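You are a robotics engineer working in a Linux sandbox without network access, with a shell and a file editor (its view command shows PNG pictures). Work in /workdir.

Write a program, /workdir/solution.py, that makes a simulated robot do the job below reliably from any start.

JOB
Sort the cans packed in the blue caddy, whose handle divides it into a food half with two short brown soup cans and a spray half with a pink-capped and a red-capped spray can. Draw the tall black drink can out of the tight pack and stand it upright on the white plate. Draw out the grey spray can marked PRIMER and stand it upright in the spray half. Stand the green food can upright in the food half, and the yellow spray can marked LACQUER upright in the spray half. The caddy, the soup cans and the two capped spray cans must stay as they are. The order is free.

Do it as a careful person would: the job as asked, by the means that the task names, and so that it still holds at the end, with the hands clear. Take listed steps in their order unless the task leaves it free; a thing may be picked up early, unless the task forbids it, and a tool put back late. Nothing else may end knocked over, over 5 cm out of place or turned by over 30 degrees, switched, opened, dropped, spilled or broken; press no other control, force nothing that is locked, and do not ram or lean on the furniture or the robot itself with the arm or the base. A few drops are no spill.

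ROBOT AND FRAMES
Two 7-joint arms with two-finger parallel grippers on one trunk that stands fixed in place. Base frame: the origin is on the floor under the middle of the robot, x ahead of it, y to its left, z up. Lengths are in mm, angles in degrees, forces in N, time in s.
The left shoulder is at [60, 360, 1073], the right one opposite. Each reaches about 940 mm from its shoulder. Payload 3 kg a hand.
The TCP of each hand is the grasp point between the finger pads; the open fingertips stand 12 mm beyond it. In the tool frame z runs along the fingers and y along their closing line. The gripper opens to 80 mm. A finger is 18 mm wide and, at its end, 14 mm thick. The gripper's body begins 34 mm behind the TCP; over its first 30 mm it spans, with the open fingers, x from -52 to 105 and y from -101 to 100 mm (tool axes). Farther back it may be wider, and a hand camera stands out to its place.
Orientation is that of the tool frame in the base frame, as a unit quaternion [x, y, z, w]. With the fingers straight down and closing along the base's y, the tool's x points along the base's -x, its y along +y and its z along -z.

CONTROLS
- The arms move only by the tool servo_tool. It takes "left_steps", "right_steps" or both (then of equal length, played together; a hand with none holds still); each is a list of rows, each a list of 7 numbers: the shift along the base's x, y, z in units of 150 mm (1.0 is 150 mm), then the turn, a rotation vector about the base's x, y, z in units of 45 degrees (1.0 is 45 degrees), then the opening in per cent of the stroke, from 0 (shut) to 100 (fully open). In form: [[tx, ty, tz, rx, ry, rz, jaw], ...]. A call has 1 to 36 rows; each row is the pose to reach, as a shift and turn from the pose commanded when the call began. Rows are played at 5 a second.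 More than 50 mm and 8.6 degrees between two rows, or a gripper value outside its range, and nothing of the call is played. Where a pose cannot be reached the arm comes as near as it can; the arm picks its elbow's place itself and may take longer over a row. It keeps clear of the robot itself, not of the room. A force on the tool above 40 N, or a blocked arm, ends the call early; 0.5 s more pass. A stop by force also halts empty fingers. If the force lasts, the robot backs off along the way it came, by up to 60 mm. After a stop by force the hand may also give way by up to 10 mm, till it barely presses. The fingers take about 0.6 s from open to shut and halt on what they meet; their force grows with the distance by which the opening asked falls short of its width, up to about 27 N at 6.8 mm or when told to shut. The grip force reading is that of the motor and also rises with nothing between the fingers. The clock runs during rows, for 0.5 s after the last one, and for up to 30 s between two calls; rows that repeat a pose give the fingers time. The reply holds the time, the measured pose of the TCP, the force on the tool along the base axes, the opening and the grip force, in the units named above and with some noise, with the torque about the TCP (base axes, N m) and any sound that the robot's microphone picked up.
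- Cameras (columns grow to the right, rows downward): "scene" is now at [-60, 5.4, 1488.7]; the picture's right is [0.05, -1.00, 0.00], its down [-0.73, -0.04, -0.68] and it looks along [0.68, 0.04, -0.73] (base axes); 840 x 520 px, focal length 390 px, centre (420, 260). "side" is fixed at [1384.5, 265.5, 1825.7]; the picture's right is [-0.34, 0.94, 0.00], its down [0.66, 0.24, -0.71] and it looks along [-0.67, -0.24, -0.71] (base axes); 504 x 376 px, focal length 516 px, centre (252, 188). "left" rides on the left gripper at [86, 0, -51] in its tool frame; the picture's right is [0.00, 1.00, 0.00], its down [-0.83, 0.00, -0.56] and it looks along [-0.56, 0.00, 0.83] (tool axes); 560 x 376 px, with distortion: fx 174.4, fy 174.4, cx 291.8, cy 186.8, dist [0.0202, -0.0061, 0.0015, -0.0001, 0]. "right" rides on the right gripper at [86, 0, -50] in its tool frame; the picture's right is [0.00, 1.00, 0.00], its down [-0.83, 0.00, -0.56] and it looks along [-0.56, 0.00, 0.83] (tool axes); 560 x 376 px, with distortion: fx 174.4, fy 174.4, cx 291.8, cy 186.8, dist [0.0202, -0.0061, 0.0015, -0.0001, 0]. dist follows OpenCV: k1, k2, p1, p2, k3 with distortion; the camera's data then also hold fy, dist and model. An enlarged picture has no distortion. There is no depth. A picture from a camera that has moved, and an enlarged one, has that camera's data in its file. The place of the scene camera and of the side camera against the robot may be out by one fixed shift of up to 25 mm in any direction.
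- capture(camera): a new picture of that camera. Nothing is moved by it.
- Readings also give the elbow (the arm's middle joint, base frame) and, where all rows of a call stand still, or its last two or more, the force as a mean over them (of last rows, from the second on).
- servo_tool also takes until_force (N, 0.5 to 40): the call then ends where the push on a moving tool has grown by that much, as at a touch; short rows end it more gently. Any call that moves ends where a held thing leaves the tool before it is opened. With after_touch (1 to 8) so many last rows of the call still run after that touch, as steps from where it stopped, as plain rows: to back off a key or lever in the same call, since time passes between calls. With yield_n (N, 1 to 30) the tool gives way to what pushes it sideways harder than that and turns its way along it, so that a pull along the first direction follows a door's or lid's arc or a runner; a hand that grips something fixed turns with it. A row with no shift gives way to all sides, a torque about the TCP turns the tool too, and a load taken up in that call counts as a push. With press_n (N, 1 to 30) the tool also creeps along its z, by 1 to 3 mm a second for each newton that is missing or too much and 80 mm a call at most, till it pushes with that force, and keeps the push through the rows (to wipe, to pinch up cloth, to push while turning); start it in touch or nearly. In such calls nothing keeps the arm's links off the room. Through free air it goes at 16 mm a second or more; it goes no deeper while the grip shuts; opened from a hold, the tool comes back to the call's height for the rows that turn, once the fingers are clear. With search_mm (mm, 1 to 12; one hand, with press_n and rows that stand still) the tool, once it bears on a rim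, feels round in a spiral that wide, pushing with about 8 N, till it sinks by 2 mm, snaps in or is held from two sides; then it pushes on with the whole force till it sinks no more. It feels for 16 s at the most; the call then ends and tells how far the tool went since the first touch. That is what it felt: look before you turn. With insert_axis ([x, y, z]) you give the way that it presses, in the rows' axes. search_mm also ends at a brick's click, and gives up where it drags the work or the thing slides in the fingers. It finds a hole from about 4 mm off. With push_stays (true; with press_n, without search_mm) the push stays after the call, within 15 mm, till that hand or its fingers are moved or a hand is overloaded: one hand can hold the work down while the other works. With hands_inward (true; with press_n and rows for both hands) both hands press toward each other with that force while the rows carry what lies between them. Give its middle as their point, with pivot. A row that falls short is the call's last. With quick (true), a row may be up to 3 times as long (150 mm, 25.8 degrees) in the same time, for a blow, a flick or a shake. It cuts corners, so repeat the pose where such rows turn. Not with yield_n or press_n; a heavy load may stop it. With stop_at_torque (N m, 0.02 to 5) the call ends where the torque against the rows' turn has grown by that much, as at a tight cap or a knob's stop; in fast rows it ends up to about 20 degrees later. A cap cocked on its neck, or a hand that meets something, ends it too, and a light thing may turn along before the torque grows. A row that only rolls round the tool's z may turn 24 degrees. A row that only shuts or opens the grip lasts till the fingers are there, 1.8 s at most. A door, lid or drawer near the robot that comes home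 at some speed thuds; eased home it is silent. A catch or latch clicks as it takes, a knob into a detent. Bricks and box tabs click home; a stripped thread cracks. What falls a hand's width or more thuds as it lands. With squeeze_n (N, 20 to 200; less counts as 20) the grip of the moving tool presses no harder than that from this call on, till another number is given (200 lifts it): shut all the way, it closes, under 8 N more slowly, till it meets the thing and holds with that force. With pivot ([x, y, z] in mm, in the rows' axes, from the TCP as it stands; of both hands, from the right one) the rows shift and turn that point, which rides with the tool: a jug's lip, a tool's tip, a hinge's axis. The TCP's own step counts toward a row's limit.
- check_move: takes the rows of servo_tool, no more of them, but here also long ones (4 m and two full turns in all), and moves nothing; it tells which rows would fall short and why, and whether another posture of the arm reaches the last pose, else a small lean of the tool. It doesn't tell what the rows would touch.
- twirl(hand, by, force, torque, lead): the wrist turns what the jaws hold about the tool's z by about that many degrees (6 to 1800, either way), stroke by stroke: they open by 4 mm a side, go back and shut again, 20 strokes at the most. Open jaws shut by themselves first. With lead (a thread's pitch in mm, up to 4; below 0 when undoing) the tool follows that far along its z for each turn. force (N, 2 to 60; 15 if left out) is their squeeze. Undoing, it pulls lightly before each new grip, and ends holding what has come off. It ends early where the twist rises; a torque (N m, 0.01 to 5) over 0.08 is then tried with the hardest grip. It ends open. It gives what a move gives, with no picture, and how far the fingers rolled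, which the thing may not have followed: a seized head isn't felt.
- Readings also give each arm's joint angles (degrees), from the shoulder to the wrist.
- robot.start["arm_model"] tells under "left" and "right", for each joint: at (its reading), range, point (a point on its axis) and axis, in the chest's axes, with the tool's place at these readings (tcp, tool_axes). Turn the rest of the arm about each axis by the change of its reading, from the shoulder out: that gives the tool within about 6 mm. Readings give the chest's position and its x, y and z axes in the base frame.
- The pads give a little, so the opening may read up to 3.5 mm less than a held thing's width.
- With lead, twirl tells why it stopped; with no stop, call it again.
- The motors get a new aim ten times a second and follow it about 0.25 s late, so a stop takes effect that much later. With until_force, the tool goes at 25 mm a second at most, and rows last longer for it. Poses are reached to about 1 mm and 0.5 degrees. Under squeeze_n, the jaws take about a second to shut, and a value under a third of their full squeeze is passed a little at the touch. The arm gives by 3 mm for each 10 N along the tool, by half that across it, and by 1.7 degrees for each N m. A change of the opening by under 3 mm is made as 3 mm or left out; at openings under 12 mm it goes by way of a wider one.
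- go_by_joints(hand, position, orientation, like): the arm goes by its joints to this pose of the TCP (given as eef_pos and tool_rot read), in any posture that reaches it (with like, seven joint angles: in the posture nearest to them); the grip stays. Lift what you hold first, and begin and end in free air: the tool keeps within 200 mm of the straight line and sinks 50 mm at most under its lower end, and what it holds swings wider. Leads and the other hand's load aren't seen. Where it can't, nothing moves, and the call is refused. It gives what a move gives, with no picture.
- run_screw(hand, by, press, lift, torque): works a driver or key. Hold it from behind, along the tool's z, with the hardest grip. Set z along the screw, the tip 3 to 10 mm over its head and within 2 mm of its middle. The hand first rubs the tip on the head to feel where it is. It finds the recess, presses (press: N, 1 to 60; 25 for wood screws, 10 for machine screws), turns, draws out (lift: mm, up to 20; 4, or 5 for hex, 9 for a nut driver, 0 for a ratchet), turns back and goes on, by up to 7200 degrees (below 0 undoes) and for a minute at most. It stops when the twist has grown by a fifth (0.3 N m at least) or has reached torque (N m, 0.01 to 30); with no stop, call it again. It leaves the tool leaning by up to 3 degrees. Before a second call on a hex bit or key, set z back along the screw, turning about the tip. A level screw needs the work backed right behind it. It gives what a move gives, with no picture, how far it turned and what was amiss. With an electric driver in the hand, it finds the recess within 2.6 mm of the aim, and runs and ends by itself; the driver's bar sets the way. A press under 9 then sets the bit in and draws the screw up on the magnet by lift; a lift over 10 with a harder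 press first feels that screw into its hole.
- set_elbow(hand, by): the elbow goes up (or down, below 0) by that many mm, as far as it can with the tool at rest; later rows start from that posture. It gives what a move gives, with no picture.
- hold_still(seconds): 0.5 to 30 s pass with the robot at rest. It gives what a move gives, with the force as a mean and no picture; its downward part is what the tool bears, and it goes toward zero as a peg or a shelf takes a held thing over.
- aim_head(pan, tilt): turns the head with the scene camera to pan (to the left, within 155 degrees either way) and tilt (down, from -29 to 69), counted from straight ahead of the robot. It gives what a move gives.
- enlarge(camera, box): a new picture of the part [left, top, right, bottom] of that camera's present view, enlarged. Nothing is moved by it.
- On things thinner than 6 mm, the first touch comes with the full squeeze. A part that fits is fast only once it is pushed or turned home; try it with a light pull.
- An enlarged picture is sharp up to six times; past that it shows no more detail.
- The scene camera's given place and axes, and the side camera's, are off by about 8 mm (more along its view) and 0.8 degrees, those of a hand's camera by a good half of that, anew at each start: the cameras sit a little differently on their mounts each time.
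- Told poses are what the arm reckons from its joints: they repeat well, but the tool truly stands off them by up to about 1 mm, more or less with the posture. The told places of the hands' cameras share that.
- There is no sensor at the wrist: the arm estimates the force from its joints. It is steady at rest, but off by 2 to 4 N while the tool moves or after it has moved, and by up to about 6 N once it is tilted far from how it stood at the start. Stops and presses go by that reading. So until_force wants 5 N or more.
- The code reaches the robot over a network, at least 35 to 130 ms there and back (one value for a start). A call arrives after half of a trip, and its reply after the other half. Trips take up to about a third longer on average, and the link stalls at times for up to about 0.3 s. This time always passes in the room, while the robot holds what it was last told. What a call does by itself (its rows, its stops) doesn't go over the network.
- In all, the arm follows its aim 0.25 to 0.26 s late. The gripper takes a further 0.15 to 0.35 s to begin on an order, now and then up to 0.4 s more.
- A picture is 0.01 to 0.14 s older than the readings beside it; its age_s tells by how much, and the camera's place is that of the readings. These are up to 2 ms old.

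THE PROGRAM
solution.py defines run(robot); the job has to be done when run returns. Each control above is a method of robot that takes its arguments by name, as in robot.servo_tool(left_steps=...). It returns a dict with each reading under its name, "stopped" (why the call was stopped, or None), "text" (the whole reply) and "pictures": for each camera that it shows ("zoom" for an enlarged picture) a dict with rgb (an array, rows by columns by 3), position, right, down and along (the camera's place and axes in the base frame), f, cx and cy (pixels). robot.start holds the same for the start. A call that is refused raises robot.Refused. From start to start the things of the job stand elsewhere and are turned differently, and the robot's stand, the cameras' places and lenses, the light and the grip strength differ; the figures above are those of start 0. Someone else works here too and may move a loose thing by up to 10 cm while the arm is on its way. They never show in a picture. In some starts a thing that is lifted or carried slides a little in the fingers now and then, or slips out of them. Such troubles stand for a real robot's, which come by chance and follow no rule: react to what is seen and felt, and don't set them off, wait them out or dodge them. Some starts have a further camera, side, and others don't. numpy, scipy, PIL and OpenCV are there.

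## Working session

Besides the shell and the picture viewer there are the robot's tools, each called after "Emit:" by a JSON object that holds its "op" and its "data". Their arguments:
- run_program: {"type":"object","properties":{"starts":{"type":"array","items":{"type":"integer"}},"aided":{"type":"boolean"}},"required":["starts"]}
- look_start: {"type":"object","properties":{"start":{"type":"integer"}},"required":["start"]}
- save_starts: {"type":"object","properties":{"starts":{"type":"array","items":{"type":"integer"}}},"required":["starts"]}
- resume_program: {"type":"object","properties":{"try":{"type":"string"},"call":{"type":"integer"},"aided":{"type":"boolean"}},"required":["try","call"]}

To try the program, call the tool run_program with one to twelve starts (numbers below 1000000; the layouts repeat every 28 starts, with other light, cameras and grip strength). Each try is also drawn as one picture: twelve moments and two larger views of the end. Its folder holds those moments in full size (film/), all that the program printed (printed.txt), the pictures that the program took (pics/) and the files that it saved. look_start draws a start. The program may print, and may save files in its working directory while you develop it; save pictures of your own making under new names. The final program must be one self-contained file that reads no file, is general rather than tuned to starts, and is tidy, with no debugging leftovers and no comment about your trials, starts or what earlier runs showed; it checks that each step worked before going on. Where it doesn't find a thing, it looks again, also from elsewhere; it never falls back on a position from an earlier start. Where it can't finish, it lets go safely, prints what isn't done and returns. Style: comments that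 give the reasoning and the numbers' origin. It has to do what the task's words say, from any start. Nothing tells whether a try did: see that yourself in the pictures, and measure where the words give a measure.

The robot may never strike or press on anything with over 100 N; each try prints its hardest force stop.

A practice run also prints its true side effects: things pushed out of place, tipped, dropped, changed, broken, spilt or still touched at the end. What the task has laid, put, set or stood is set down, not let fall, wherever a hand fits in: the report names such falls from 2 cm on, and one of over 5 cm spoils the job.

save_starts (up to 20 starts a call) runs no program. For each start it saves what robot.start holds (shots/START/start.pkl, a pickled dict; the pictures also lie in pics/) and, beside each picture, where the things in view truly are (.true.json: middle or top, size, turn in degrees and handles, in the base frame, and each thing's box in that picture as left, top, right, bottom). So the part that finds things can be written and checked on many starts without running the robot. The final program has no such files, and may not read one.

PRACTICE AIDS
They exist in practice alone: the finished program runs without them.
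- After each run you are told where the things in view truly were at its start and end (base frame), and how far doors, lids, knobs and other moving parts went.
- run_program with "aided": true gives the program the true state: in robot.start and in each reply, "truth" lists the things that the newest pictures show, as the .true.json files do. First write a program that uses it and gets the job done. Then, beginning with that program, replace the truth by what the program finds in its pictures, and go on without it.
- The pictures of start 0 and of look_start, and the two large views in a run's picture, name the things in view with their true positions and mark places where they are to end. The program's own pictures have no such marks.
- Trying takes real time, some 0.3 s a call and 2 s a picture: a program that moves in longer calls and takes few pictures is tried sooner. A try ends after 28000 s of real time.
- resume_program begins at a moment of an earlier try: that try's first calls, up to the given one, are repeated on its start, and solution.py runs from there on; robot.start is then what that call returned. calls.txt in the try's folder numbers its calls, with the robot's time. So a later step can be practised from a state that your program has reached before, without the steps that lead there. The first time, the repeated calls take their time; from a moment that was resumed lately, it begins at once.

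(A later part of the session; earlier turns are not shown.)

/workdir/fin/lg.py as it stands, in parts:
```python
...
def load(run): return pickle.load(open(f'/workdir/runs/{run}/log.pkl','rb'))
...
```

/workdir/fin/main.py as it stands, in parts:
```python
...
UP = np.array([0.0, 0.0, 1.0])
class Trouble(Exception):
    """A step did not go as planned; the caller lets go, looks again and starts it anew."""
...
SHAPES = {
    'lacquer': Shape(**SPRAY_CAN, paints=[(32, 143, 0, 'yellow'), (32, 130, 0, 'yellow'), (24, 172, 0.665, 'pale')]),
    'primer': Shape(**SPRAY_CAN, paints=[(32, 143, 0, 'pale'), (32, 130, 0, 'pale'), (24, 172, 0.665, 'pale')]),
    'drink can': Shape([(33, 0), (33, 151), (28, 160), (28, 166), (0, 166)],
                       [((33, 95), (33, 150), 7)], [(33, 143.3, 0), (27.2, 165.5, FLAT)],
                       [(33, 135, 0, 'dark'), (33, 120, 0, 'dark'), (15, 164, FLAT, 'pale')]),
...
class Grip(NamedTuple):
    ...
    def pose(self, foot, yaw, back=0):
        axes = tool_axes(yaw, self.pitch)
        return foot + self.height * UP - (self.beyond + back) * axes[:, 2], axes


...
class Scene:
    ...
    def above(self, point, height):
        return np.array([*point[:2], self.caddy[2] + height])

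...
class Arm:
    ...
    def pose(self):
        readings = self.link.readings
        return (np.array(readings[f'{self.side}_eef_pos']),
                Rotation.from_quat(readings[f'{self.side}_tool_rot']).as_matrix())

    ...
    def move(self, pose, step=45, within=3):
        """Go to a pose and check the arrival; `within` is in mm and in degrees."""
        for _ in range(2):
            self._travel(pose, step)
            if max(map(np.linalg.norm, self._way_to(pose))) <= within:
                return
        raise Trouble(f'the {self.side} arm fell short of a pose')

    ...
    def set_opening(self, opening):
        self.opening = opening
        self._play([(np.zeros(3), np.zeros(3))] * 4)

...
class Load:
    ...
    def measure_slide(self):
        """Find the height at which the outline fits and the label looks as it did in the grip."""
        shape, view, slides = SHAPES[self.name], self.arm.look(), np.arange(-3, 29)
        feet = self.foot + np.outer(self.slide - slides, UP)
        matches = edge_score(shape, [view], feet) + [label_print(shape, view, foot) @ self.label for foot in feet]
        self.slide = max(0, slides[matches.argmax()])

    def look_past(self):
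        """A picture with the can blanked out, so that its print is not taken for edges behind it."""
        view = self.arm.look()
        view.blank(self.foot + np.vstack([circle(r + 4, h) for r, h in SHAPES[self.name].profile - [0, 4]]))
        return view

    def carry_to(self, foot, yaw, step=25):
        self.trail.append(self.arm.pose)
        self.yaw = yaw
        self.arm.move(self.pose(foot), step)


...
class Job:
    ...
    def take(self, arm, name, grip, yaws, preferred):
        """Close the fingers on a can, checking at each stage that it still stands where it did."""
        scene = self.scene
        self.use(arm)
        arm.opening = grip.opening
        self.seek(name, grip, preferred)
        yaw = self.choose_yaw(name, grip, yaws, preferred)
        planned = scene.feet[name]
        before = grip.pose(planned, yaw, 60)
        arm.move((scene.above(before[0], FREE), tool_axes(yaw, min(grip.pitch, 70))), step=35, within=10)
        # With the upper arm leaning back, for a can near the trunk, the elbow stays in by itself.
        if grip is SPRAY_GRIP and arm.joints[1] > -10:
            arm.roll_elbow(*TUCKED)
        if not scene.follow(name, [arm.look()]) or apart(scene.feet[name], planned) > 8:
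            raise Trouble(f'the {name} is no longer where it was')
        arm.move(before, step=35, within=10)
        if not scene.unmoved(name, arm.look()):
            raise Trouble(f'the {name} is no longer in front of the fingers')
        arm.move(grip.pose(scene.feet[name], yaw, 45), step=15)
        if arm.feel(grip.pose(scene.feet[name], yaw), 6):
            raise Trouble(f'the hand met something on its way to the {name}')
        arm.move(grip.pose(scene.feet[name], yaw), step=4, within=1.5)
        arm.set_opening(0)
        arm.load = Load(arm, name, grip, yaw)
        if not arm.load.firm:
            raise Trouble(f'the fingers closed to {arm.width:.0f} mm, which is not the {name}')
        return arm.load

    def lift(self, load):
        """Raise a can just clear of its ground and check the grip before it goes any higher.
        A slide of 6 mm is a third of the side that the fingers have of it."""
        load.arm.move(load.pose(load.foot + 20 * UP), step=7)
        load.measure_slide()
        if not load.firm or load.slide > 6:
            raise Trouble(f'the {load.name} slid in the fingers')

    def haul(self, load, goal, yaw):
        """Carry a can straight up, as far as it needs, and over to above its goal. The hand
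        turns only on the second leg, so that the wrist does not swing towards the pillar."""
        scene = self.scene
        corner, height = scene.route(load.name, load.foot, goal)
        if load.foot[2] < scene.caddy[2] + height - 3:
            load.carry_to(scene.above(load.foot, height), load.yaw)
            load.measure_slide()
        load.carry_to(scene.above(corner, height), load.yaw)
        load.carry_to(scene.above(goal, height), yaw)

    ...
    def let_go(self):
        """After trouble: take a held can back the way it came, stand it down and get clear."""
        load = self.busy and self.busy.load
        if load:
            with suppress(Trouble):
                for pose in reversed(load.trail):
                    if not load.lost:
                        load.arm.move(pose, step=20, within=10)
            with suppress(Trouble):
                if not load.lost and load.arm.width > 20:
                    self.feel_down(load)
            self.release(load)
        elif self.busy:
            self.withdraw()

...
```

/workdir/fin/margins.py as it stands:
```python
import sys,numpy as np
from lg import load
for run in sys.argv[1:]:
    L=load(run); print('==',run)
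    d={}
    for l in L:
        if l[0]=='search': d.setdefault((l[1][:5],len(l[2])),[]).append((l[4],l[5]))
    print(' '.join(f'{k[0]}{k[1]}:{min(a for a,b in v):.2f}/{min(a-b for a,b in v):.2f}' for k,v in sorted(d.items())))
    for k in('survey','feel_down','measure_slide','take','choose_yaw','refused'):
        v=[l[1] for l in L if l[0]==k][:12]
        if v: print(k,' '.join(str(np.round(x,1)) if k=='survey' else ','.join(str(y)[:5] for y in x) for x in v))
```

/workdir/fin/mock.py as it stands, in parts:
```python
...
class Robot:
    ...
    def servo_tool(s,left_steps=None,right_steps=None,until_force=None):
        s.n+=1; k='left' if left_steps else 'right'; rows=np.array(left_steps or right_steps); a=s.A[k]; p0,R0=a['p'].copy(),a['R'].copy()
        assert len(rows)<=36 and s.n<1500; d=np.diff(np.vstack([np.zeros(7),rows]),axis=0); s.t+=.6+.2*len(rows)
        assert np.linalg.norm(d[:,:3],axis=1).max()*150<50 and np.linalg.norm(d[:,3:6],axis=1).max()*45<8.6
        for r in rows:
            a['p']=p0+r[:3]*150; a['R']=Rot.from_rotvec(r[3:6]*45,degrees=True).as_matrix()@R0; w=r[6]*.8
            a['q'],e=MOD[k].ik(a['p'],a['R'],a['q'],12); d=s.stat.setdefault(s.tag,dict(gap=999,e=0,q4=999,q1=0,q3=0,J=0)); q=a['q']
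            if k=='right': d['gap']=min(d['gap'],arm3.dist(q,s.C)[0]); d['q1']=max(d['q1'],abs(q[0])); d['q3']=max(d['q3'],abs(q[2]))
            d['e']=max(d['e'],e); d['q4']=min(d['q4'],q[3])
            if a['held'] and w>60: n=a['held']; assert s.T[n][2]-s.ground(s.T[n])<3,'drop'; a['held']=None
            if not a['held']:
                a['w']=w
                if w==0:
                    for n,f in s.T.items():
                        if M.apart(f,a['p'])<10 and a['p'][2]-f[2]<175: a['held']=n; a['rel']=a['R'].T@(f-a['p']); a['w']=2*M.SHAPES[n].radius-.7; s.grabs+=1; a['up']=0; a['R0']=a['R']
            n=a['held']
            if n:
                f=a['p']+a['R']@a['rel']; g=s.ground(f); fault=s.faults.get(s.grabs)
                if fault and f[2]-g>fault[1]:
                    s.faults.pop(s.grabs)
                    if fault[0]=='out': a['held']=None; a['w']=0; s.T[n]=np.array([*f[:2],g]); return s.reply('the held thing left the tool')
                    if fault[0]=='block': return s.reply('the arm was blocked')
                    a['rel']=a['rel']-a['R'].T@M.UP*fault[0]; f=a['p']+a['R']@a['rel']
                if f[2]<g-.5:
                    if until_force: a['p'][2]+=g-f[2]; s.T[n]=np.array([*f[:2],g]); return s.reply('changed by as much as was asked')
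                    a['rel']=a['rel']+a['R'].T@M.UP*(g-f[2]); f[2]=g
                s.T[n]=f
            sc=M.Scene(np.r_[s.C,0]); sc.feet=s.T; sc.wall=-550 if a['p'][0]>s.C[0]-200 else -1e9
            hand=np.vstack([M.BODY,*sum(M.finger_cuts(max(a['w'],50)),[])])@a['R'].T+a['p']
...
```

Emit:
{"op": "run_program", "data": {"starts": [29037,32148,34222,35259,36296,38370,39407,40444,42518]}}

```text
start 29037: the program ran to its end; ended at 457 s after 328 calls; force stops 0; side effects: none; picture: runs/015_start29037/film.png
truly, at the start (base frame, mm): drink can middle [612.0, 276.0, 926.0], turned -90.0 degrees; side plate middle [705.0, -185.0, 849.0], turned -94.0 degrees; primer spray can middle [611.0, 204.0, 934.0], turned -90.0 degrees; can of green lentils middle [633.0, -22.0, 894.0], turned -94.0 degrees; caddy top [612.0, 240.0, 843.0], turned -90.0 degrees; lacquer spray can middle [740.0, -10.0, 930.0], turned -90.0 degrees; primer can button middle [611.0, 204.0, 1037.0], slid to -0.0 (shut 0.0, open 4.0); lacquer can button middle [740.0, -10.0, 1032.0], slid to -0.0 (shut 0.0, open 4.0); lid middle [722.0, 356.0, 1035.0], turned -90.0 degrees; lid middle [728.0, 289.0, 997.0], turned -90.0 degrees; can of soup middle [612.0, 353.0, 898.0], turned -90.0 degrees; carry caddy middle [670.0, 240.0, 945.0], turned -90.0 degrees; can of soup middle [611.0, 127.0, 898.0], turned -90.0 degrees; air freshener can middle [727.0, 358.0, 943.0], turned -90.0 degrees; penetrating oil can middle [729.0, 289.0, 925.0], turned -90.0 degrees
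truly, at the end (base frame, mm): drink can middle [702.0, -184.0, 928.0], turned -152.0 degrees; side plate middle [705.0, -185.0, 849.0], turned -94.0 degrees; primer spray can middle [743.0, 128.0, 934.0], turned -43.0 degrees; can of green lentils middle [608.0, 240.0, 898.0], turned -38.0 degrees; lacquer spray can middle [738.0, 204.0, 934.0], turned -42.0 degrees
truly, parts that move: primer can button slides from 0 (shut) to 4 (open) mm: -0 at the start, -0 to -0 on the way, -0 at the end; lacquer can button slides from 0 (shut) to 4 (open) mm: -0 at the start, -0 to -0 on the way, -0 at the end; paint tin handle turns from 0 (shut) to 205 (open) degrees: -0 at the start, -0 to -0 on the way, -0 at the end
primer: the primer slid in the fingers
primer: the primer slid in the fingers
drink can: the drink can slid in the fingers
The lacquer stands in the spray half.
The primer stands in the spray half.
The drink can stands on the plate.
The green can stands in the food half.

start 32148: the program ran to its end; ended at 270 s after 200 calls; force stops 0; side effects: none; picture: runs/015_start32148/film.png
truly, at the start (base frame, mm): drink can middle [612.0, 226.0, 926.0], turned -90.0 degrees; side plate middle [688.0, -236.0, 849.0], turned -73.0 degrees; primer spray can middle [611.0, 154.0, 934.0], turned -90.0 degrees; caddy top [729.0, 189.0, 844.0], turned -90.0 degrees; can of green lentils middle [600.0, -60.0, 894.0], turned -90.0 degrees; lacquer spray can middle [695.0, -56.0, 930.0], turned -156.0 degrees; primer can button middle [611.0, 154.0, 1037.0], slid to -0.0 (shut 0.0, open 4.0); lacquer can button middle [695.0, -56.0, 1032.0], slid to -0.0 (shut 0.0, open 4.0); lid middle [722.0, 306.0, 1035.0], turned -90.0 degrees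; lid middle [728.0, 239.0, 997.0], turned -90.0 degrees; can of soup middle [612.0, 303.0, 898.0], turned -90.0 degrees; carry caddy middle [670.0, 190.0, 945.0], turned -90.0 degrees; air freshener can middle [727.0, 308.0, 943.0], turned -90.0 degrees; penetrating oil can middle [729.0, 239.0, 925.0], turned -90.0 degrees; can of soup middle [611.0, 77.0, 898.0], turned -90.0 degrees
truly, at the end (base frame, mm): drink can middle [687.0, -238.0, 928.0], turned -149.0 degrees; side plate middle [688.0, -236.0, 849.0], turned -73.0 degrees; primer spray can middle [740.0, 77.0, 934.0], turned -39.0 degrees; caddy top [730.0, 189.0, 843.0], turned -90.0 degrees; can of green lentils middle [608.0, 190.0, 898.0], turned -23.0 degrees; lacquer spray can middle [737.0, 153.0, 934.0], turned -99.0 degrees
truly, parts that move: primer can button slides from 0 (shut) to 4 (open) mm: -0 at the start, -0 to -0 on the way, -0 at the end; lacquer can button slides from 0 (shut) to 4 (open) mm: -0 at the start, -0 to -0 on the way, -0 at the end; paint tin handle turns from 0 (shut) to 205 (open) degrees: -0 at the start, -0 to -0 on the way, -0 at the end
The lacquer stands in the spray half.
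The primer stands in the spray half.
The drink can stands on the plate.
The green can stands in the food half.

start 34222: the program ran to its end; ended at 265 s after 200 calls; force stops 0; side effects: none; picture: runs/015_start34222/film.png
truly, at the start (base frame, mm): drink can middle [562.0, 226.0, 926.0], turned -90.0 degrees; side plate middle [620.0, -220.0, 849.0], turned -90.0 degrees; primer spray can middle [561.0, 154.0, 934.0], turned -90.0 degrees; caddy top [679.0, 189.0, 844.0], turned -90.0 degrees; can of green lentils middle [527.0, -54.0, 895.0], turned 146.0 degrees; caddy top [562.0, 190.0, 843.0], turned -90.0 degrees; lacquer spray can middle [683.0, -62.0, 930.0], turned -122.0 degrees; primer can button middle [561.0, 154.0, 1037.0], slid to -0.0 (shut 0.0, open 4.0); lacquer can button middle [683.0, -62.0, 1032.0], slid to -0.0 (shut 0.0, open 4.0); lid middle [672.0, 306.0, 1035.0], turned -90.0 degrees; lid middle [678.0, 239.0, 997.0], turned -90.0 degrees; can of soup middle [562.0, 303.0, 898.0], turned -90.0 degrees; carry caddy middle [620.0, 190.0, 945.0], turned -90.0 degrees; air freshener can middle [677.0, 308.0, 943.0], turned -90.0 degrees; penetrating oil can middle [679.0, 239.0, 925.0], turned -90.0 degrees; can of soup middle [561.0, 77.0, 898.0], turned -90.0 degrees
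truly, at the end (base frame, mm): drink can middle [623.0, -218.0, 928.0], turned -148.0 degrees; side plate middle [620.0, -220.0, 849.0], turned -90.0 degrees; primer spray can middle [690.0, 78.0, 935.0], turned -41.0 degrees; caddy top [680.0, 189.0, 844.0], turned -90.0 degrees; can of green lentils middle [558.0, 189.0, 898.0], turned -142.0 degrees; lacquer spray can middle [687.0, 155.0, 935.0], turned -58.0 degrees; lid middle [672.0, 306.0, 1035.0], turned -90.0 degrees; can of soup middle [562.0, 303.0, 898.0], turned -90.0 degrees
truly, parts that move: primer can button slides from 0 (shut) to 4 (open) mm: -0 at the start, -0 to -0 on the way, -0 at the end; lacquer can button slides from 0 (shut) to 4 (open) mm: -0 at the start, -0 to -0 on the way, -0 at the end
The lacquer stands in the spray half.
The primer stands in the spray half.
The drink can stands on the plate.
The green can stands in the food half.

start 35259: the program ran to its end; ended at 269 s after 199 calls; force stops 0; side effects: none; picture: runs/015_start35259/film.png
truly, at the start (base frame, mm): drink can middle [612.0, 226.0, 926.0], turned -90.0 degrees; side plate middle [717.0, -254.0, 849.0], turned -167.0 degrees; primer spray can middle [611.0, 154.0, 934.0], turned -90.0 degrees; can of green lentils middle [624.0, -50.0, 894.0], turned 168.0 degrees; lacquer spray can middle [720.0, -63.0, 930.0], turned 102.0 degrees; primer can button middle [611.0, 154.0, 1037.0], slid to -0.0 (shut 0.0, open 4.0); lid middle [722.0, 306.0, 1035.0], turned -90.0 degrees; can of soup middle [612.0, 303.0, 898.0], turned -90.0 degrees; lacquer can button middle [720.0, -63.0, 1032.0], slid to -0.0 (shut 0.0, open 4.0); lid middle [728.0, 239.0, 997.0], turned -90.0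 degrees; air freshener can middle [727.0, 308.0, 943.0], turned -90.0 degrees; carry caddy middle [670.0, 190.0, 945.0], turned -90.0 degrees; penetrating oil can middle [729.0, 239.0, 925.0], turned -90.0 degrees; can of soup middle [611.0, 77.0, 898.0], turned -90.0 degrees
truly, at the end (base frame, mm): drink can middle [718.0, -252.0, 928.0], turned -147.0 degrees; side plate middle [717.0, -254.0, 849.0], turned -167.0 degrees; primer spray can middle [741.0, 74.0, 935.0], turned -38.0 degrees; can of green lentils middle [607.0, 190.0, 898.0], turned -120.0 degrees; lacquer spray can middle [740.0, 157.0, 935.0], turned 168.0 degrees
truly, parts that move: primer can button slides from 0 (shut) to 4 (open) mm: -0 at the start, -0 to -0 on the way, -0 at the end; lacquer can button slides from 0 (shut) to 4 (open) mm: -0 at the start, -0 to -0 on the way, -0 at the end; paint tin handle turns from 0 (shut) to 205 (open) degrees: -0 at the start, -0 to -0 on the way, -0 at the end
The lacquer stands in the spray half.
The primer stands in the spray half.
The drink can stands on the plate.
The green can stands in the food half.

start 36296: the program ran to its end; ended at 436 s after 323 calls; force stops 0; side effects: none; picture: runs/015_start36296/film.png
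truly, at the start (base frame, mm): drink can middle [662.0, 226.0, 926.0], turned -90.0 degrees; side plate middle [720.0, -220.0, 849.0], turned -90.0 degrees; primer spray can middle [661.0, 154.0, 934.0], turned -90.0 degrees; can of green lentils middle [624.0, -43.0, 895.0], turned 96.0 degrees; lacquer spray can middle [752.0, -54.0, 930.0], turned 61.0 degrees; lid middle [771.0, 306.0, 1035.0], turned -90.0 degrees; primer can button middle [661.0, 154.0, 1037.0], slid to -0.0 (shut 0.0, open 4.0); can of soup middle [662.0, 303.0, 898.0], turned -90.0 degrees; lid middle [778.0, 240.0, 997.0], turned -90.0 degrees; lacquer can button middle [752.0, -54.0, 1032.0], slid to -0.0 (shut 0.0, open 4.0); air freshener can middle [777.0, 309.0, 943.0], turned -90.0 degrees; carry caddy middle [720.0, 190.0, 945.0], turned -90.0 degrees; penetrating oil can middle [779.0, 240.0, 925.0], turned -90.0 degrees; can of soup middle [661.0, 77.0, 898.0], turned -90.0 degrees
truly, at the end (base frame, mm): drink can middle [720.0, -220.0, 928.0], turned -151.0 degrees; side plate middle [720.0, -220.0, 849.0], turned -90.0 degrees; primer spray can middle [790.0, 75.0, 934.0], turned -42.0 degrees; can of green lentils middle [658.0, 191.0, 898.0], turned 171.0 degrees; lacquer spray can middle [789.0, 156.0, 934.0], turned 131.0 degrees
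truly, parts that move: primer can button slides from 0 (shut) to 4 (open) mm: -0 at the start, -0 to -0 on the way, -0 at the end; lacquer can button slides from 0 (shut) to 4 (open) mm: -0 at the start, -0 to -0 on the way, -0 at the end; paint tin handle turns from 0 (shut) to 205 (open) degrees: -0 at the start, -0 to -0 on the way, -0 at the end
primer: the left arm fell short of a pose
drink can: stopped in row 4 (right hand): the held thing left the tool; the commanded pose is now the measured one
drink can: stopped in row 4 (right hand): the held thing left the tool; the commanded pose is now the measured one
The lacquer stands in the spray half.
The primer stands in the spray half.
The drink can stands on the plate.
The green can stands in the food half.

start 38370: the program ran to its end; ended at 359 s after 272 calls; force stops 0; side effects: none; picture: runs/015_start38370/film.png
truly, at the start (base frame, mm): drink can middle [562.0, 226.0, 926.0], turned -90.0 degrees; side plate middle [652.0, -236.0, 849.0], turned -14.0 degrees; primer spray can middle [561.0, 154.0, 934.0], turned -90.0 degrees; caddy top [679.0, 189.0, 844.0], turned -90.0 degrees; can of green lentils middle [595.0, -56.0, 894.0], turned -176.0 degrees; lacquer spray can middle [702.0, -53.0, 930.0], turned 177.0 degrees; lacquer can button middle [702.0, -53.0, 1032.0], slid to -0.0 (shut 0.0, open 4.0); primer can button middle [561.0, 154.0, 1037.0], slid to -0.0 (shut 0.0, open 4.0); lid middle [672.0, 306.0, 1035.0], turned -90.0 degrees; lid middle [678.0, 239.0, 997.0], turned -90.0 degrees; can of soup middle [562.0, 303.0, 898.0], turned -90.0 degrees; carry caddy middle [620.0, 190.0, 945.0], turned -90.0 degrees; air freshener can middle [677.0, 308.0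, 943.0], turned -90.0 degrees; penetrating oil can middle [679.0, 239.0, 925.0], turned -90.0 degrees; can of soup middle [561.0, 77.0, 898.0], turned -90.0 degrees; paint tin handle middle [1085.0, -80.0, 985.0], turned to -0.0 degrees (shut 0.0, open 205.0)
truly, at the end (base frame, mm): drink can middle [650.0, -237.0, 928.0], turned -151.0 degrees; side plate middle [652.0, -236.0, 849.0], turned -14.0 degrees; primer spray can middle [690.0, 76.0, 934.0], turned -43.0 degrees; can of green lentils middle [558.0, 192.0, 898.0], turned -108.0 degrees; lacquer spray can middle [690.0, 156.0, 934.0], turned -119.0 degrees; lid middle [673.0, 306.0, 1034.0], turned -90.0 degrees; can of soup middle [563.0, 303.0, 898.0], turned -90.0 degrees
truly, parts that move: lacquer can button slides from 0 (shut) to 4 (open) mm: -0 at the start, -0 to -0 on the way, -0 at the end; primer can button slides from 0 (shut) to 4 (open) mm: -0 at the start, -0 to -0 on the way, -0 at the end; paint tin handle turns from 0 (shut) to 205 (open) degrees: -0 at the start, -0 to -0 on the way, -0 at the end
green can: the green can is no longer in front of the fingers
green can: the green can slid in the fingers
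The lacquer stands in the spray half.
The primer stands in the spray half.
The drink can stands on the plate.
The green can stands in the food half.

start 39407: the program ran to its end; ended at 267 s after 201 calls; force stops 0; side effects: none; picture: runs/015_start39407/film.png
truly, at the start (base frame, mm): drink can middle [662.0, 226.0, 926.0], turned -90.0 degrees; side plate middle [687.0, -247.0, 849.0], turned 15.0 degrees; primer spray can middle [661.0, 154.0, 934.0], turned -90.0 degrees; can of green lentils middle [699.0, -56.0, 894.0], turned 90.0 degrees; lacquer spray can middle [790.0, -60.0, 930.0], turned -90.0 degrees; lid middle [772.0, 306.0, 1035.0], turned -90.0 degrees; primer can button middle [661.0, 154.0, 1037.0], slid to -0.0 (shut 0.0, open 4.0); lid middle [778.0, 239.0, 997.0], turned -90.0 degrees; can of soup middle [662.0, 303.0, 898.0], turned -90.0 degrees; lacquer can button middle [790.0, -60.0, 1032.0], slid to -0.0 (shut 0.0, open 4.0); air freshener can middle [777.0, 308.0, 943.0], turned -90.0 degrees; penetrating oil can middle [779.0, 239.0, 925.0], turned -90.0 degrees; carry caddy middle [720.0, 190.0, 945.0], turned -90.0 degrees; can of soup middle [661.0, 77.0, 898.0], turned -90.0 degrees
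truly, at the end (base frame, mm): drink can middle [687.0, -248.0, 928.0], turned -149.0 degrees; side plate middle [687.0, -247.0, 849.0], turned 15.0 degrees; primer spray can middle [790.0, 78.0, 934.0], turned -38.0 degrees; can of green lentils middle [659.0, 189.0, 898.0], turned 162.0 degrees; lacquer spray can middle [788.0, 153.0, 934.0], turned -29.0 degrees
truly, parts that move: primer can button slides from 0 (shut) to 4 (open) mm: -0 at the start, -0 to -0 on the way, -0 at the end; lacquer can button slides from 0 (shut) to 4 (open) mm: -0 at the start, -0 to -0 on the way, -0 at the end; paint tin handle turns from 0 (shut) to 205 (open) degrees: -0 at the start, -0 to -0 on the way, -0 at the end
The lacquer stands in the spray half.
The primer stands in the spray half.
The drink can stands on the plate.
The green can stands in the food half.

start 40444: the program ran to its end; ended at 399 s after 280 calls; force stops 0; side effects: none; picture: runs/015_start40444/film.png
truly, at the start (base frame, mm): drink can middle [612.0, 226.0, 926.0], turned -90.0 degrees; side plate middle [725.0, -230.0, 849.0], turned 84.0 degrees; primer spray can middle [611.0, 154.0, 934.0], turned -90.0 degrees; can of green lentils middle [600.0, -60.0, 894.0], turned -90.0 degrees; lacquer spray can middle [708.0, -67.0, 930.0], turned -1.0 degrees; primer can button middle [611.0, 154.0, 1037.0], slid to -0.0 (shut 0.0, open 4.0); lid middle [721.0, 306.0, 1035.0], turned -90.0 degrees; lid middle [728.0, 240.0, 997.0], turned -90.0 degrees; can of soup middle [612.0, 303.0, 898.0], turned -90.0 degrees; lacquer can button middle [708.0, -67.0, 1032.0], slid to -0.0 (shut 0.0, open 4.0); air freshener can middle [727.0, 309.0, 943.0], turned -90.0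 degrees; carry caddy middle [670.0, 190.0, 945.0], turned -90.0 degrees; penetrating oil can middle [729.0, 240.0, 925.0], turned -90.0 degrees; can of soup middle [611.0, 77.0, 898.0], turned -90.0 degrees
truly, at the end (base frame, mm): drink can middle [725.0, -229.0, 928.0], turned -152.0 degrees; side plate middle [725.0, -230.0, 849.0], turned 84.0 degrees; primer spray can middle [741.0, 76.0, 934.0], turned -43.0 degrees; can of green lentils middle [608.0, 190.0, 898.0], turned -22.0 degrees; lacquer spray can middle [739.0, 153.0, 934.0], turned 59.0 degrees
truly, parts that move: primer can button slides from 0 (shut) to 4 (open) mm: -0 at the start, -0 to -0 on the way, -0 at the end; lacquer can button slides from 0 (shut) to 4 (open) mm: -0 at the start, -0 to -0 on the way, -0 at the end; paint tin handle turns from 0 (shut) to 205 (open) degrees: -0 at the start, -0 to -0 on the way, -0 at the end
lacquer: the lacquer slid in the fingers
green can: the green can slid in the fingers
The lacquer stands in the spray half.
The primer stands in the spray half.
The drink can stands on the plate.
The green can stands in the food half.

start 42518: the program ran to its end; ended at 392 s after 283 calls; force stops 0; side effects: none; picture: runs/015_start42518/film.png
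truly, at the start (base frame, mm): drink can middle [662.0, 226.0, 926.0], turned -90.0 degrees; side plate middle [773.0, -226.0, 849.0], turned -76.0 degrees; primer spray can middle [661.0, 154.0, 934.0], turned -90.0 degrees; caddy top [779.0, 189.0, 844.0], turned -90.0 degrees; can of green lentils middle [634.0, -50.0, 895.0], turned -4.0 degrees; lacquer spray can middle [790.0, -60.0, 930.0], turned -90.0 degrees; primer can button middle [661.0, 154.0, 1037.0], slid to -0.0 (shut 0.0, open 4.0); lid middle [772.0, 306.0, 1035.0], turned -90.0 degrees; lacquer can button middle [790.0, -60.0, 1032.0], slid to -0.0 (shut 0.0, open 4.0); lid middle [778.0, 239.0, 997.0], turned -90.0 degrees; can of soup middle [662.0, 303.0, 898.0], turned -90.0 degrees; air freshener can middle [777.0, 308.0, 943.0], turned -90.0 degrees; carry caddy middle [720.0, 190.0, 945.0], turned -90.0 degrees; penetrating oil can middle [779.0, 239.0, 925.0], turned -90.0 degrees; can of soup middle [661.0, 77.0, 898.0], turned -90.0 degrees
truly, at the end (base frame, mm): drink can middle [772.0, -227.0, 928.0], turned -152.0 degrees; side plate middle [773.0, -226.0, 849.0], turned -76.0 degrees; primer spray can middle [790.0, 78.0, 934.0], turned -41.0 degrees; caddy top [780.0, 189.0, 843.0], turned -90.0 degrees; can of green lentils middle [659.0, 191.0, 898.0], turned 68.0 degrees; lacquer spray can middle [789.0, 153.0, 934.0], turned -15.0 degrees
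truly, parts that move: primer can button slides from 0 (shut) to 4 (open) mm: -0 at the start, -0 to -0 on the way, -0 at the end; lacquer can button slides from 0 (shut) to 4 (open) mm: -0 at the start, -0 to -0 on the way, -0 at the end; paint tin handle turns from 0 (shut) to 205 (open) degrees: -0 at the start, -0 to -0 on the way, -0 at the end
primer: stopped in row 3 (left hand): the held thing left the tool; the commanded pose is now the measured one
drink can: the drink can slid in the fingers
The lacquer stands in the spray half.
The primer stands in the spray half.
The drink can stands on the plate.
The green can stands in the food half.
```

```bash
cd /workdir/fin; python3 margins.py 015_start29037 015_start36296 015_start38370 015_start40444 015_start42518 | grep -v "^survey\|^choose" | cut -c1-330; python3 margins.py 015_start32148 015_start34222 015_start35259 015_start39407 | grep "^drink1"; python3 lg.py 015_start38370 | grep "green" | cut -c1-80 | sed -n 2,14p; python3 lg.py 015_start36296 108 135 1 | cut -c1-130
```

```text
== 015_start29037
drink1:0.86/0.19 drink4:0.80/0.35 green1:0.68/0.25 green4:0.75/0.42 lacqu1:0.78/0.24 lacqu4:0.64/0.28 pink 4:0.97/0.27 plate1:0.83/0.19 plate4:0.94/0.31 prime1:0.82/0.18 prime4:0.70/0.28 red c4:0.97/0.33 soup 4:1.03/0.06
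feel_down lacqu,2.6 lacqu,0.5 prime,3.1 prime,-0.4 prime,1.1 drink,-0.3 drink,14.3 green,-0.4
measure_slide lacqu,0,63.5 lacqu,0,63.5 prime,13,62.7 prime,15,62.7 prime,0,63.2 prime,0,63.2 drink,22,62.2 drink,0,65.3 drink,0,65.3 drink,14,65.0 green,0,75.0 green,0,75.0
take lacqu,63.5,30.9 lacqu,63.0,31.0 prime,63.4,31.3 prime,63.4,31.4 prime,63.2,30.7 drink,65.4,30.7 drink,65.3,31.0 green,75.0,31.4
== 015_start36296
drink1:0.81/0.18 drink4:0.81/0.23 green1:0.68/0.25 green4:0.58/0.24 lacqu1:0.77/0.18 lacqu4:0.67/0.37 pink 4:0.96/0.26 plate1:0.79/0.18 plate4:0.84/0.21 prime1:0.77/0.15 prime4:0.68/0.31 red c4:0.94/0.19 soup 4:1.06/0.04
feel_down lacqu,1.8 lacqu,28.2 lacqu,0.7 prime,1.2 drink,-0.0 green,0.8
measure_slide lacqu,0,63.5 lacqu,1,63.4 prime,0,63.4 prime,0,63.0 drink,0,65.6 drink,0,65.5 drink,0,65.3 drink,0,65.3 green,0,74.2 green,0,74.2
take lacqu,63.5,37.0 lacqu,62.7,37.4 lacqu,62.9,36.8 prime,63.4,37.2 drink,65.6,37.0 drink,65.5,36.3 drink,65.3,37.1 green,74.2,37.0
== 015_start38370
drink1:0.83/0.21 drink4:0.77/0.24 green1:0.56/0.13 green4:0.56/0.20 lacqu1:0.80/0.27 lacqu4:0.58/0.30 pink 4:0.88/0.37 plate1:0.82/0.15 plate4:0.81/0.14 prime1:0.76/0.18 prime4:0.61/0.20 red c4:0.79/0.28 soup 4:0.91/0.05
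feel_down lacqu,2.9 lacqu,-0.3 prime,6.2 drink,0.8 green,1.3 green,0.3
measure_slide lacqu,0,63.7 lacqu,0,63.7 prime,0,63.5 prime,0,63.5 prime,6,63.0 drink,0,65.8 drink,0,65.8 green,19,74.8 green,0,75.0 green,0,75.0
take lacqu,63.7,25.3 lacqu,63.0,25.3 prime,63.5,25.0 drink,65.8,25.2 green,75.0,25.3 green,75.0,25.2
== 015_start40444
drink1:0.81/0.19 drink4:0.81/0.31 green1:0.64/0.26 green4:0.56/0.23 lacqu1:0.75/0.27 lacqu4:0.60/0.36 pink 4:0.88/0.36 plate1:0.81/0.22 plate4:0.84/0.25 prime1:0.86/0.20 prime4:0.64/0.24 red c4:0.85/0.33 soup 4:1.02/0.01
feel_down lacqu,2.2 lacqu,0.5 lacqu,0.9 prime,0.9 drink,2.1 green,1.8 green,0.7
measure_slide lacqu,20,61.0 lacqu,0,63.5 lacqu,1,63.5 prime,0,63.5 prime,1,62.9 drink,0,65.5 drink,0,65.5 green,17,74.5 green,0,74.9 green,0,74.9
take lacqu,63.3,36.1 lacqu,63.5,36.3 lacqu,62.9,35.8 prime,63.5,35.7 drink,65.5,35.7 green,74.9,35.9 green,74.9,35.9
== 015_start42518
drink1:0.81/0.19 drink4:0.80/0.28 green1:0.53/0.13 green4:0.54/0.25 lacqu1:0.60/0.14 lacqu4:0.60/0.34 pink 4:0.80/0.36 plate1:0.79/0.19 plate4:0.82/0.13 prime1:0.81/0.18 prime4:0.60/0.20 red c4:0.80/0.46 soup 4:0.93/0.08
feel_down lacqu,0.9 lacqu,1.0 prime,0.3 drink,-0.7 drink,0.1 green,-0.6
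measure_slide lacqu,0,63.4 lacqu,0,63.4 prime,1,63.4 prime,1,63.4 drink,23,61.4 drink,0,65.3 drink,0,65.3 green,0,74.9 green,0,74.9
take lacqu,63.4,29.8 lacqu,63.0,29.8 lacqu,63.0,30.3 prime,63.4,29.8 drink,65.6,29.7 drink,65.3,29.8 green,74.9,30.2
drink1:0.82/0.18 drink4:0.82/0.37 green1:0.65/0.22 green4:0.60/0.20 lacqu1:0.68/0.15 lacqu4:0.55/0.34 pink 4:0.89/0.40 plate1:0.87/0.18 plate4:0.94/0.25 prime1:0.89/0.21 prime4:0.57/0.18 red c4:0.81/0.29 soup 4:0.99/0.05
drink1:0.79/0.15 drink4:0.76/0.33 green1:0.66/0.14 green4:0.57/0.20 lacqu1:0.66/0.14 lacqu4:0.56/0.26 pink 4:0.93/0.20 plate1:0.76/0.14 plate4:0.89/0.25 prime1:0.82/0.19 prime4:0.61/0.24 red c4:0.87/0.30 soup 4:0.96/0.03
drink1:0.74/0.21 drink4:0.67/0.25 green1:0.71/0.21 green4:0.63/0.26 lacqu1:0.92/0.19 lacqu4:0.69/0.40 pink 4:0.93/0.45 plate1:0.80/0.09 plate4:0.82/0.05 prime1:0.89/0.22 prime4:0.77/0.33 red c4:0.90/0.40 soup 4:1.01/0.03
drink1:0.79/0.13 drink4:0.80/0.35 green1:0.55/0.11 green4:0.60/0.26 lacqu1:0.73/0.26 lacqu4:0.57/0.30 pink 4:0.94/0.31 plate1:0.81/0.09 plate4:0.92/0.29 prime1:0.79/0.17 prime4:0.57/0.20 red c4:0.86/0.43 soup 4:0.95/0.03
201 see green v41 [ -28.8 -244.4] 0.56/0.42
201 choose_yaw ('green can', -68, 15.2)
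202 see green v42 [ -26.1 -244.4] 0.64/0.46
204 see green v43 [ -79.  -244.8] 0.57/0.39
230 see green v48 [ -80.5 -250.4] 0.56/0.26
245 see green v52 [ -83.5 -248.6] 0.63/0.43
245 choose_yaw ('green can', -68, 16.4)
248 see green v53 [ -80.9 -249.7] 0.74/0.45
250 see green v54 [ -79.8 -254.9] 0.81/0.49
256 take ('green can', 75.0, 25.3)
257 measure_slide ('green can', 19, 74.8)
258 feel_down ('green can', 1.3)
286 see green v61 [ -80.1 -250.2] 0.57/0.30
109 servo l [  69 -117  173] y0 p85 w63 q[17 47  8 58 -9 71 26] el[ 331  264 1228] 
109 take ('lacquer', 62.7, 37.4)
110 servo l [  69 -117  183] y-0 p85 w63 q[17 47  8 57 -9 72 25] el[ 330  264 1229] 
111 servo l [ 67 -97 184] y-0 p85 w63 q[15 44  8 62 -8 70 24] el[ 325  274 1243] 
112 servo l [ 67 -78 191] y-0 p85 w47 q[14 42  9 64 -7 69 22] el[ 321  284 1254] 
113 servo l [ 68 -78 192] y-0 p84 w46 q[14 42  9 64 -8 69 22] el[ 321  284 1253] 
114 servo l [ 70 -78 197] y-0 p84 w37 q[14 42  9 64 -7 69 22] el[ 321  284 1254] (left hand): the force on the tool changed by as 
115 servo l [ 69 -78 201] y-0 p84 w15 q[14 41  9 64 -7 69 22] el[ 319  285 1257] (left hand): the force on the tool changed by as 
115 feel_down ('lacquer', 28.2)
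117 servo l [ 69 -77 201] y-0 p84 w72 q[14 42  9 63 -7 70 22] el[ 321  284 1254] 
118 servo l [ 70 -77 235] y-0 p84 w72 q[14 42  9 58 -7 75 21] el[ 320  283 1255] 
120 servo l [ 70 -78 299] y-0 p70 w72 q[ 15  30   7  72 -12  60  25] el[ 280  290 1304] 
122 servo l [-41  61 362] y0 p90 w72 q[ 5 13  6 83 -2 84 11] el[ 208  338 1363] 
124 servo l [-21  -1 340] y-71 p90 w72 q[  4  20  14  76  -5  84 -53] el[ 242  327 1342] 
126 servo l [ -62 -120  341] y-30 p80 w72 q[13 13 14 89 -3 68 -2] el[ 200  307 1363] 
128 servo l [ 39 -20 330] y-0 p90 w72 q[12 38  7 49 -4 93 17] el[ 311  298 1272] 
129 servo l [-41  60 360] y-0 p90 w72 q[ 5 13  6 83 -1 84 10] el[ 209  339 1363] 
132 servo l [-399  170  412] y-0 p90 w72 q[  2 -52  -1 136  -1  96   1] el[-139  367 1332] 
135 servo r [-102 -290  360] y-0 p85 w72 q[12  7 15 92 -4 77 28] el[ 173 -315 1376] 
```

```bash
cd /workdir/fin; cp main.py main_v3.py; python3 - <<'EOF'
s=open('main.py').read()
def rep(a,b,n=1):
    global s
    assert s.count(a)==n,(s.count(a),a)
    s=s.replace(a,b)
rep('''        arm.set_opening(0)
''','''        # 7 mm under its width gives the full force. No more than 10 are asked, so that after
        # a slip the fingers do not close on a spray can's button.
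        arm.set_opening(2 * SHAPES[name].radius - 10)
''')
rep('''        """Raise a can just clear of its ground and check the grip before it goes any higher.
        A slide of 6 mm is a third of the side that the fingers have of it."""
        load.arm.move(load.pose(load.foot + 20 * UP), step=7)
        load.measure_slide()
        if not load.firm or load.slide > 6:
            raise Trouble(f'the {load.name} slid in the fingers')
''','''        """Raise a can just clear of its ground and check the grip before it goes any higher."""
        load.arm.move(load.pose(load.foot + 20 * UP), step=7)
        load.check()
''')
rep('''            load.carry_to(scene.above(load.foot, height), load.yaw)
            load.measure_slide()
''','''            load.carry_to(scene.above(load.foot, height), load.yaw)
            load.check()
''')
rep('''    def look_past(self):
''','''    def check(self):
        """A slide of 6 mm costs a third of the side that the fingers have of a can."""
        self.measure_slide()
        if not self.firm or self.slide > 6:
            raise Trouble(f'the {self.name} slid in the fingers')

    def look_past(self):
''')
rep('''                if not load.lost and load.arm.width > 20:
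''','''                if not load.lost and load.arm.width > load.arm.opening + 2:     # it is still held
''')
open('main.py','w').write(s)
m=open('mock.py').read()
m=m.replace("if a['held'] and w>60:","if a['held'] and w>70:").replace("if w==0:","if w<70:").replace("a['held']=None; a['w']=0;","a['held']=None; a['w']=w;")
open('mock.py','w').write(m)
EOF
python3 mock.py | grep -v tight | cut -c1-200; cat main.py debug.py > ../solution.py; python3 -c "
for l in (15,16,17,18,21,23,24,25,26,27): print(28*(3000+41*l)+l,end=', ')"
```

```text
The lacquer stands in the spray half.
The primer stands in the spray half.
The drink can stands on the plate.
The green can stands in the food half.
 gap=135 e=0 q4=71 q1=44 q3=25 J=0 | la gap=145 e=0 q4=66 q1=68 q3=43 J=2 | pr gap=141 e=0 q4=67 q1=76 q3=47 J=4 | dr gap=70 e=0 q4=73 q1=72 q3=44 J=0 | gr gap=124 e=0 q4=89 q1=73 q3=45 J=1
182 calls 219 s {'lac': [68.0, -36.0, 4.0], 'gre': [-63.0, 0.0, 4.0], 'pri': [71.0, -114.0, 4.0], 'dri': [-59.0, -438.0, 6.0]}
lacquer: the held thing left the tool
lacquer: the lacquer slid in the fingers
lacquer: the lacquer slid in the fingers
lacquer: the held thing left the tool
primer: the arm was blocked
The lacquer stands in the spray half.
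The primer stands in the spray half.
The drink can stands on the plate.
The green can stands in the food half.
 gap=136 e=0 q4=71 q1=33 q3=25 J=0 | la gap=69 e=4 q4=68 q1=145 q3=162 J=2 | pr gap=130 e=0 q4=67 q1=73 q3=41 J=3 | dr gap=84 e=0 q4=73 q1=67 q3=44 J=0 | gr gap=120 e=0 q4=81 q1=63 q3=40 J=1
374 calls 447 s {'lac': [68.0, -36.0, 4.0], 'gre': [-63.0, 0.0, 4.0], 'pri': [71.0, -114.0, 4.0], 'dri': [59.0, -433.0, 6.0]}
101235, 102384, 103533, 104682, 108129, 110427, 111576, 112725, 113874, 115023, 
```

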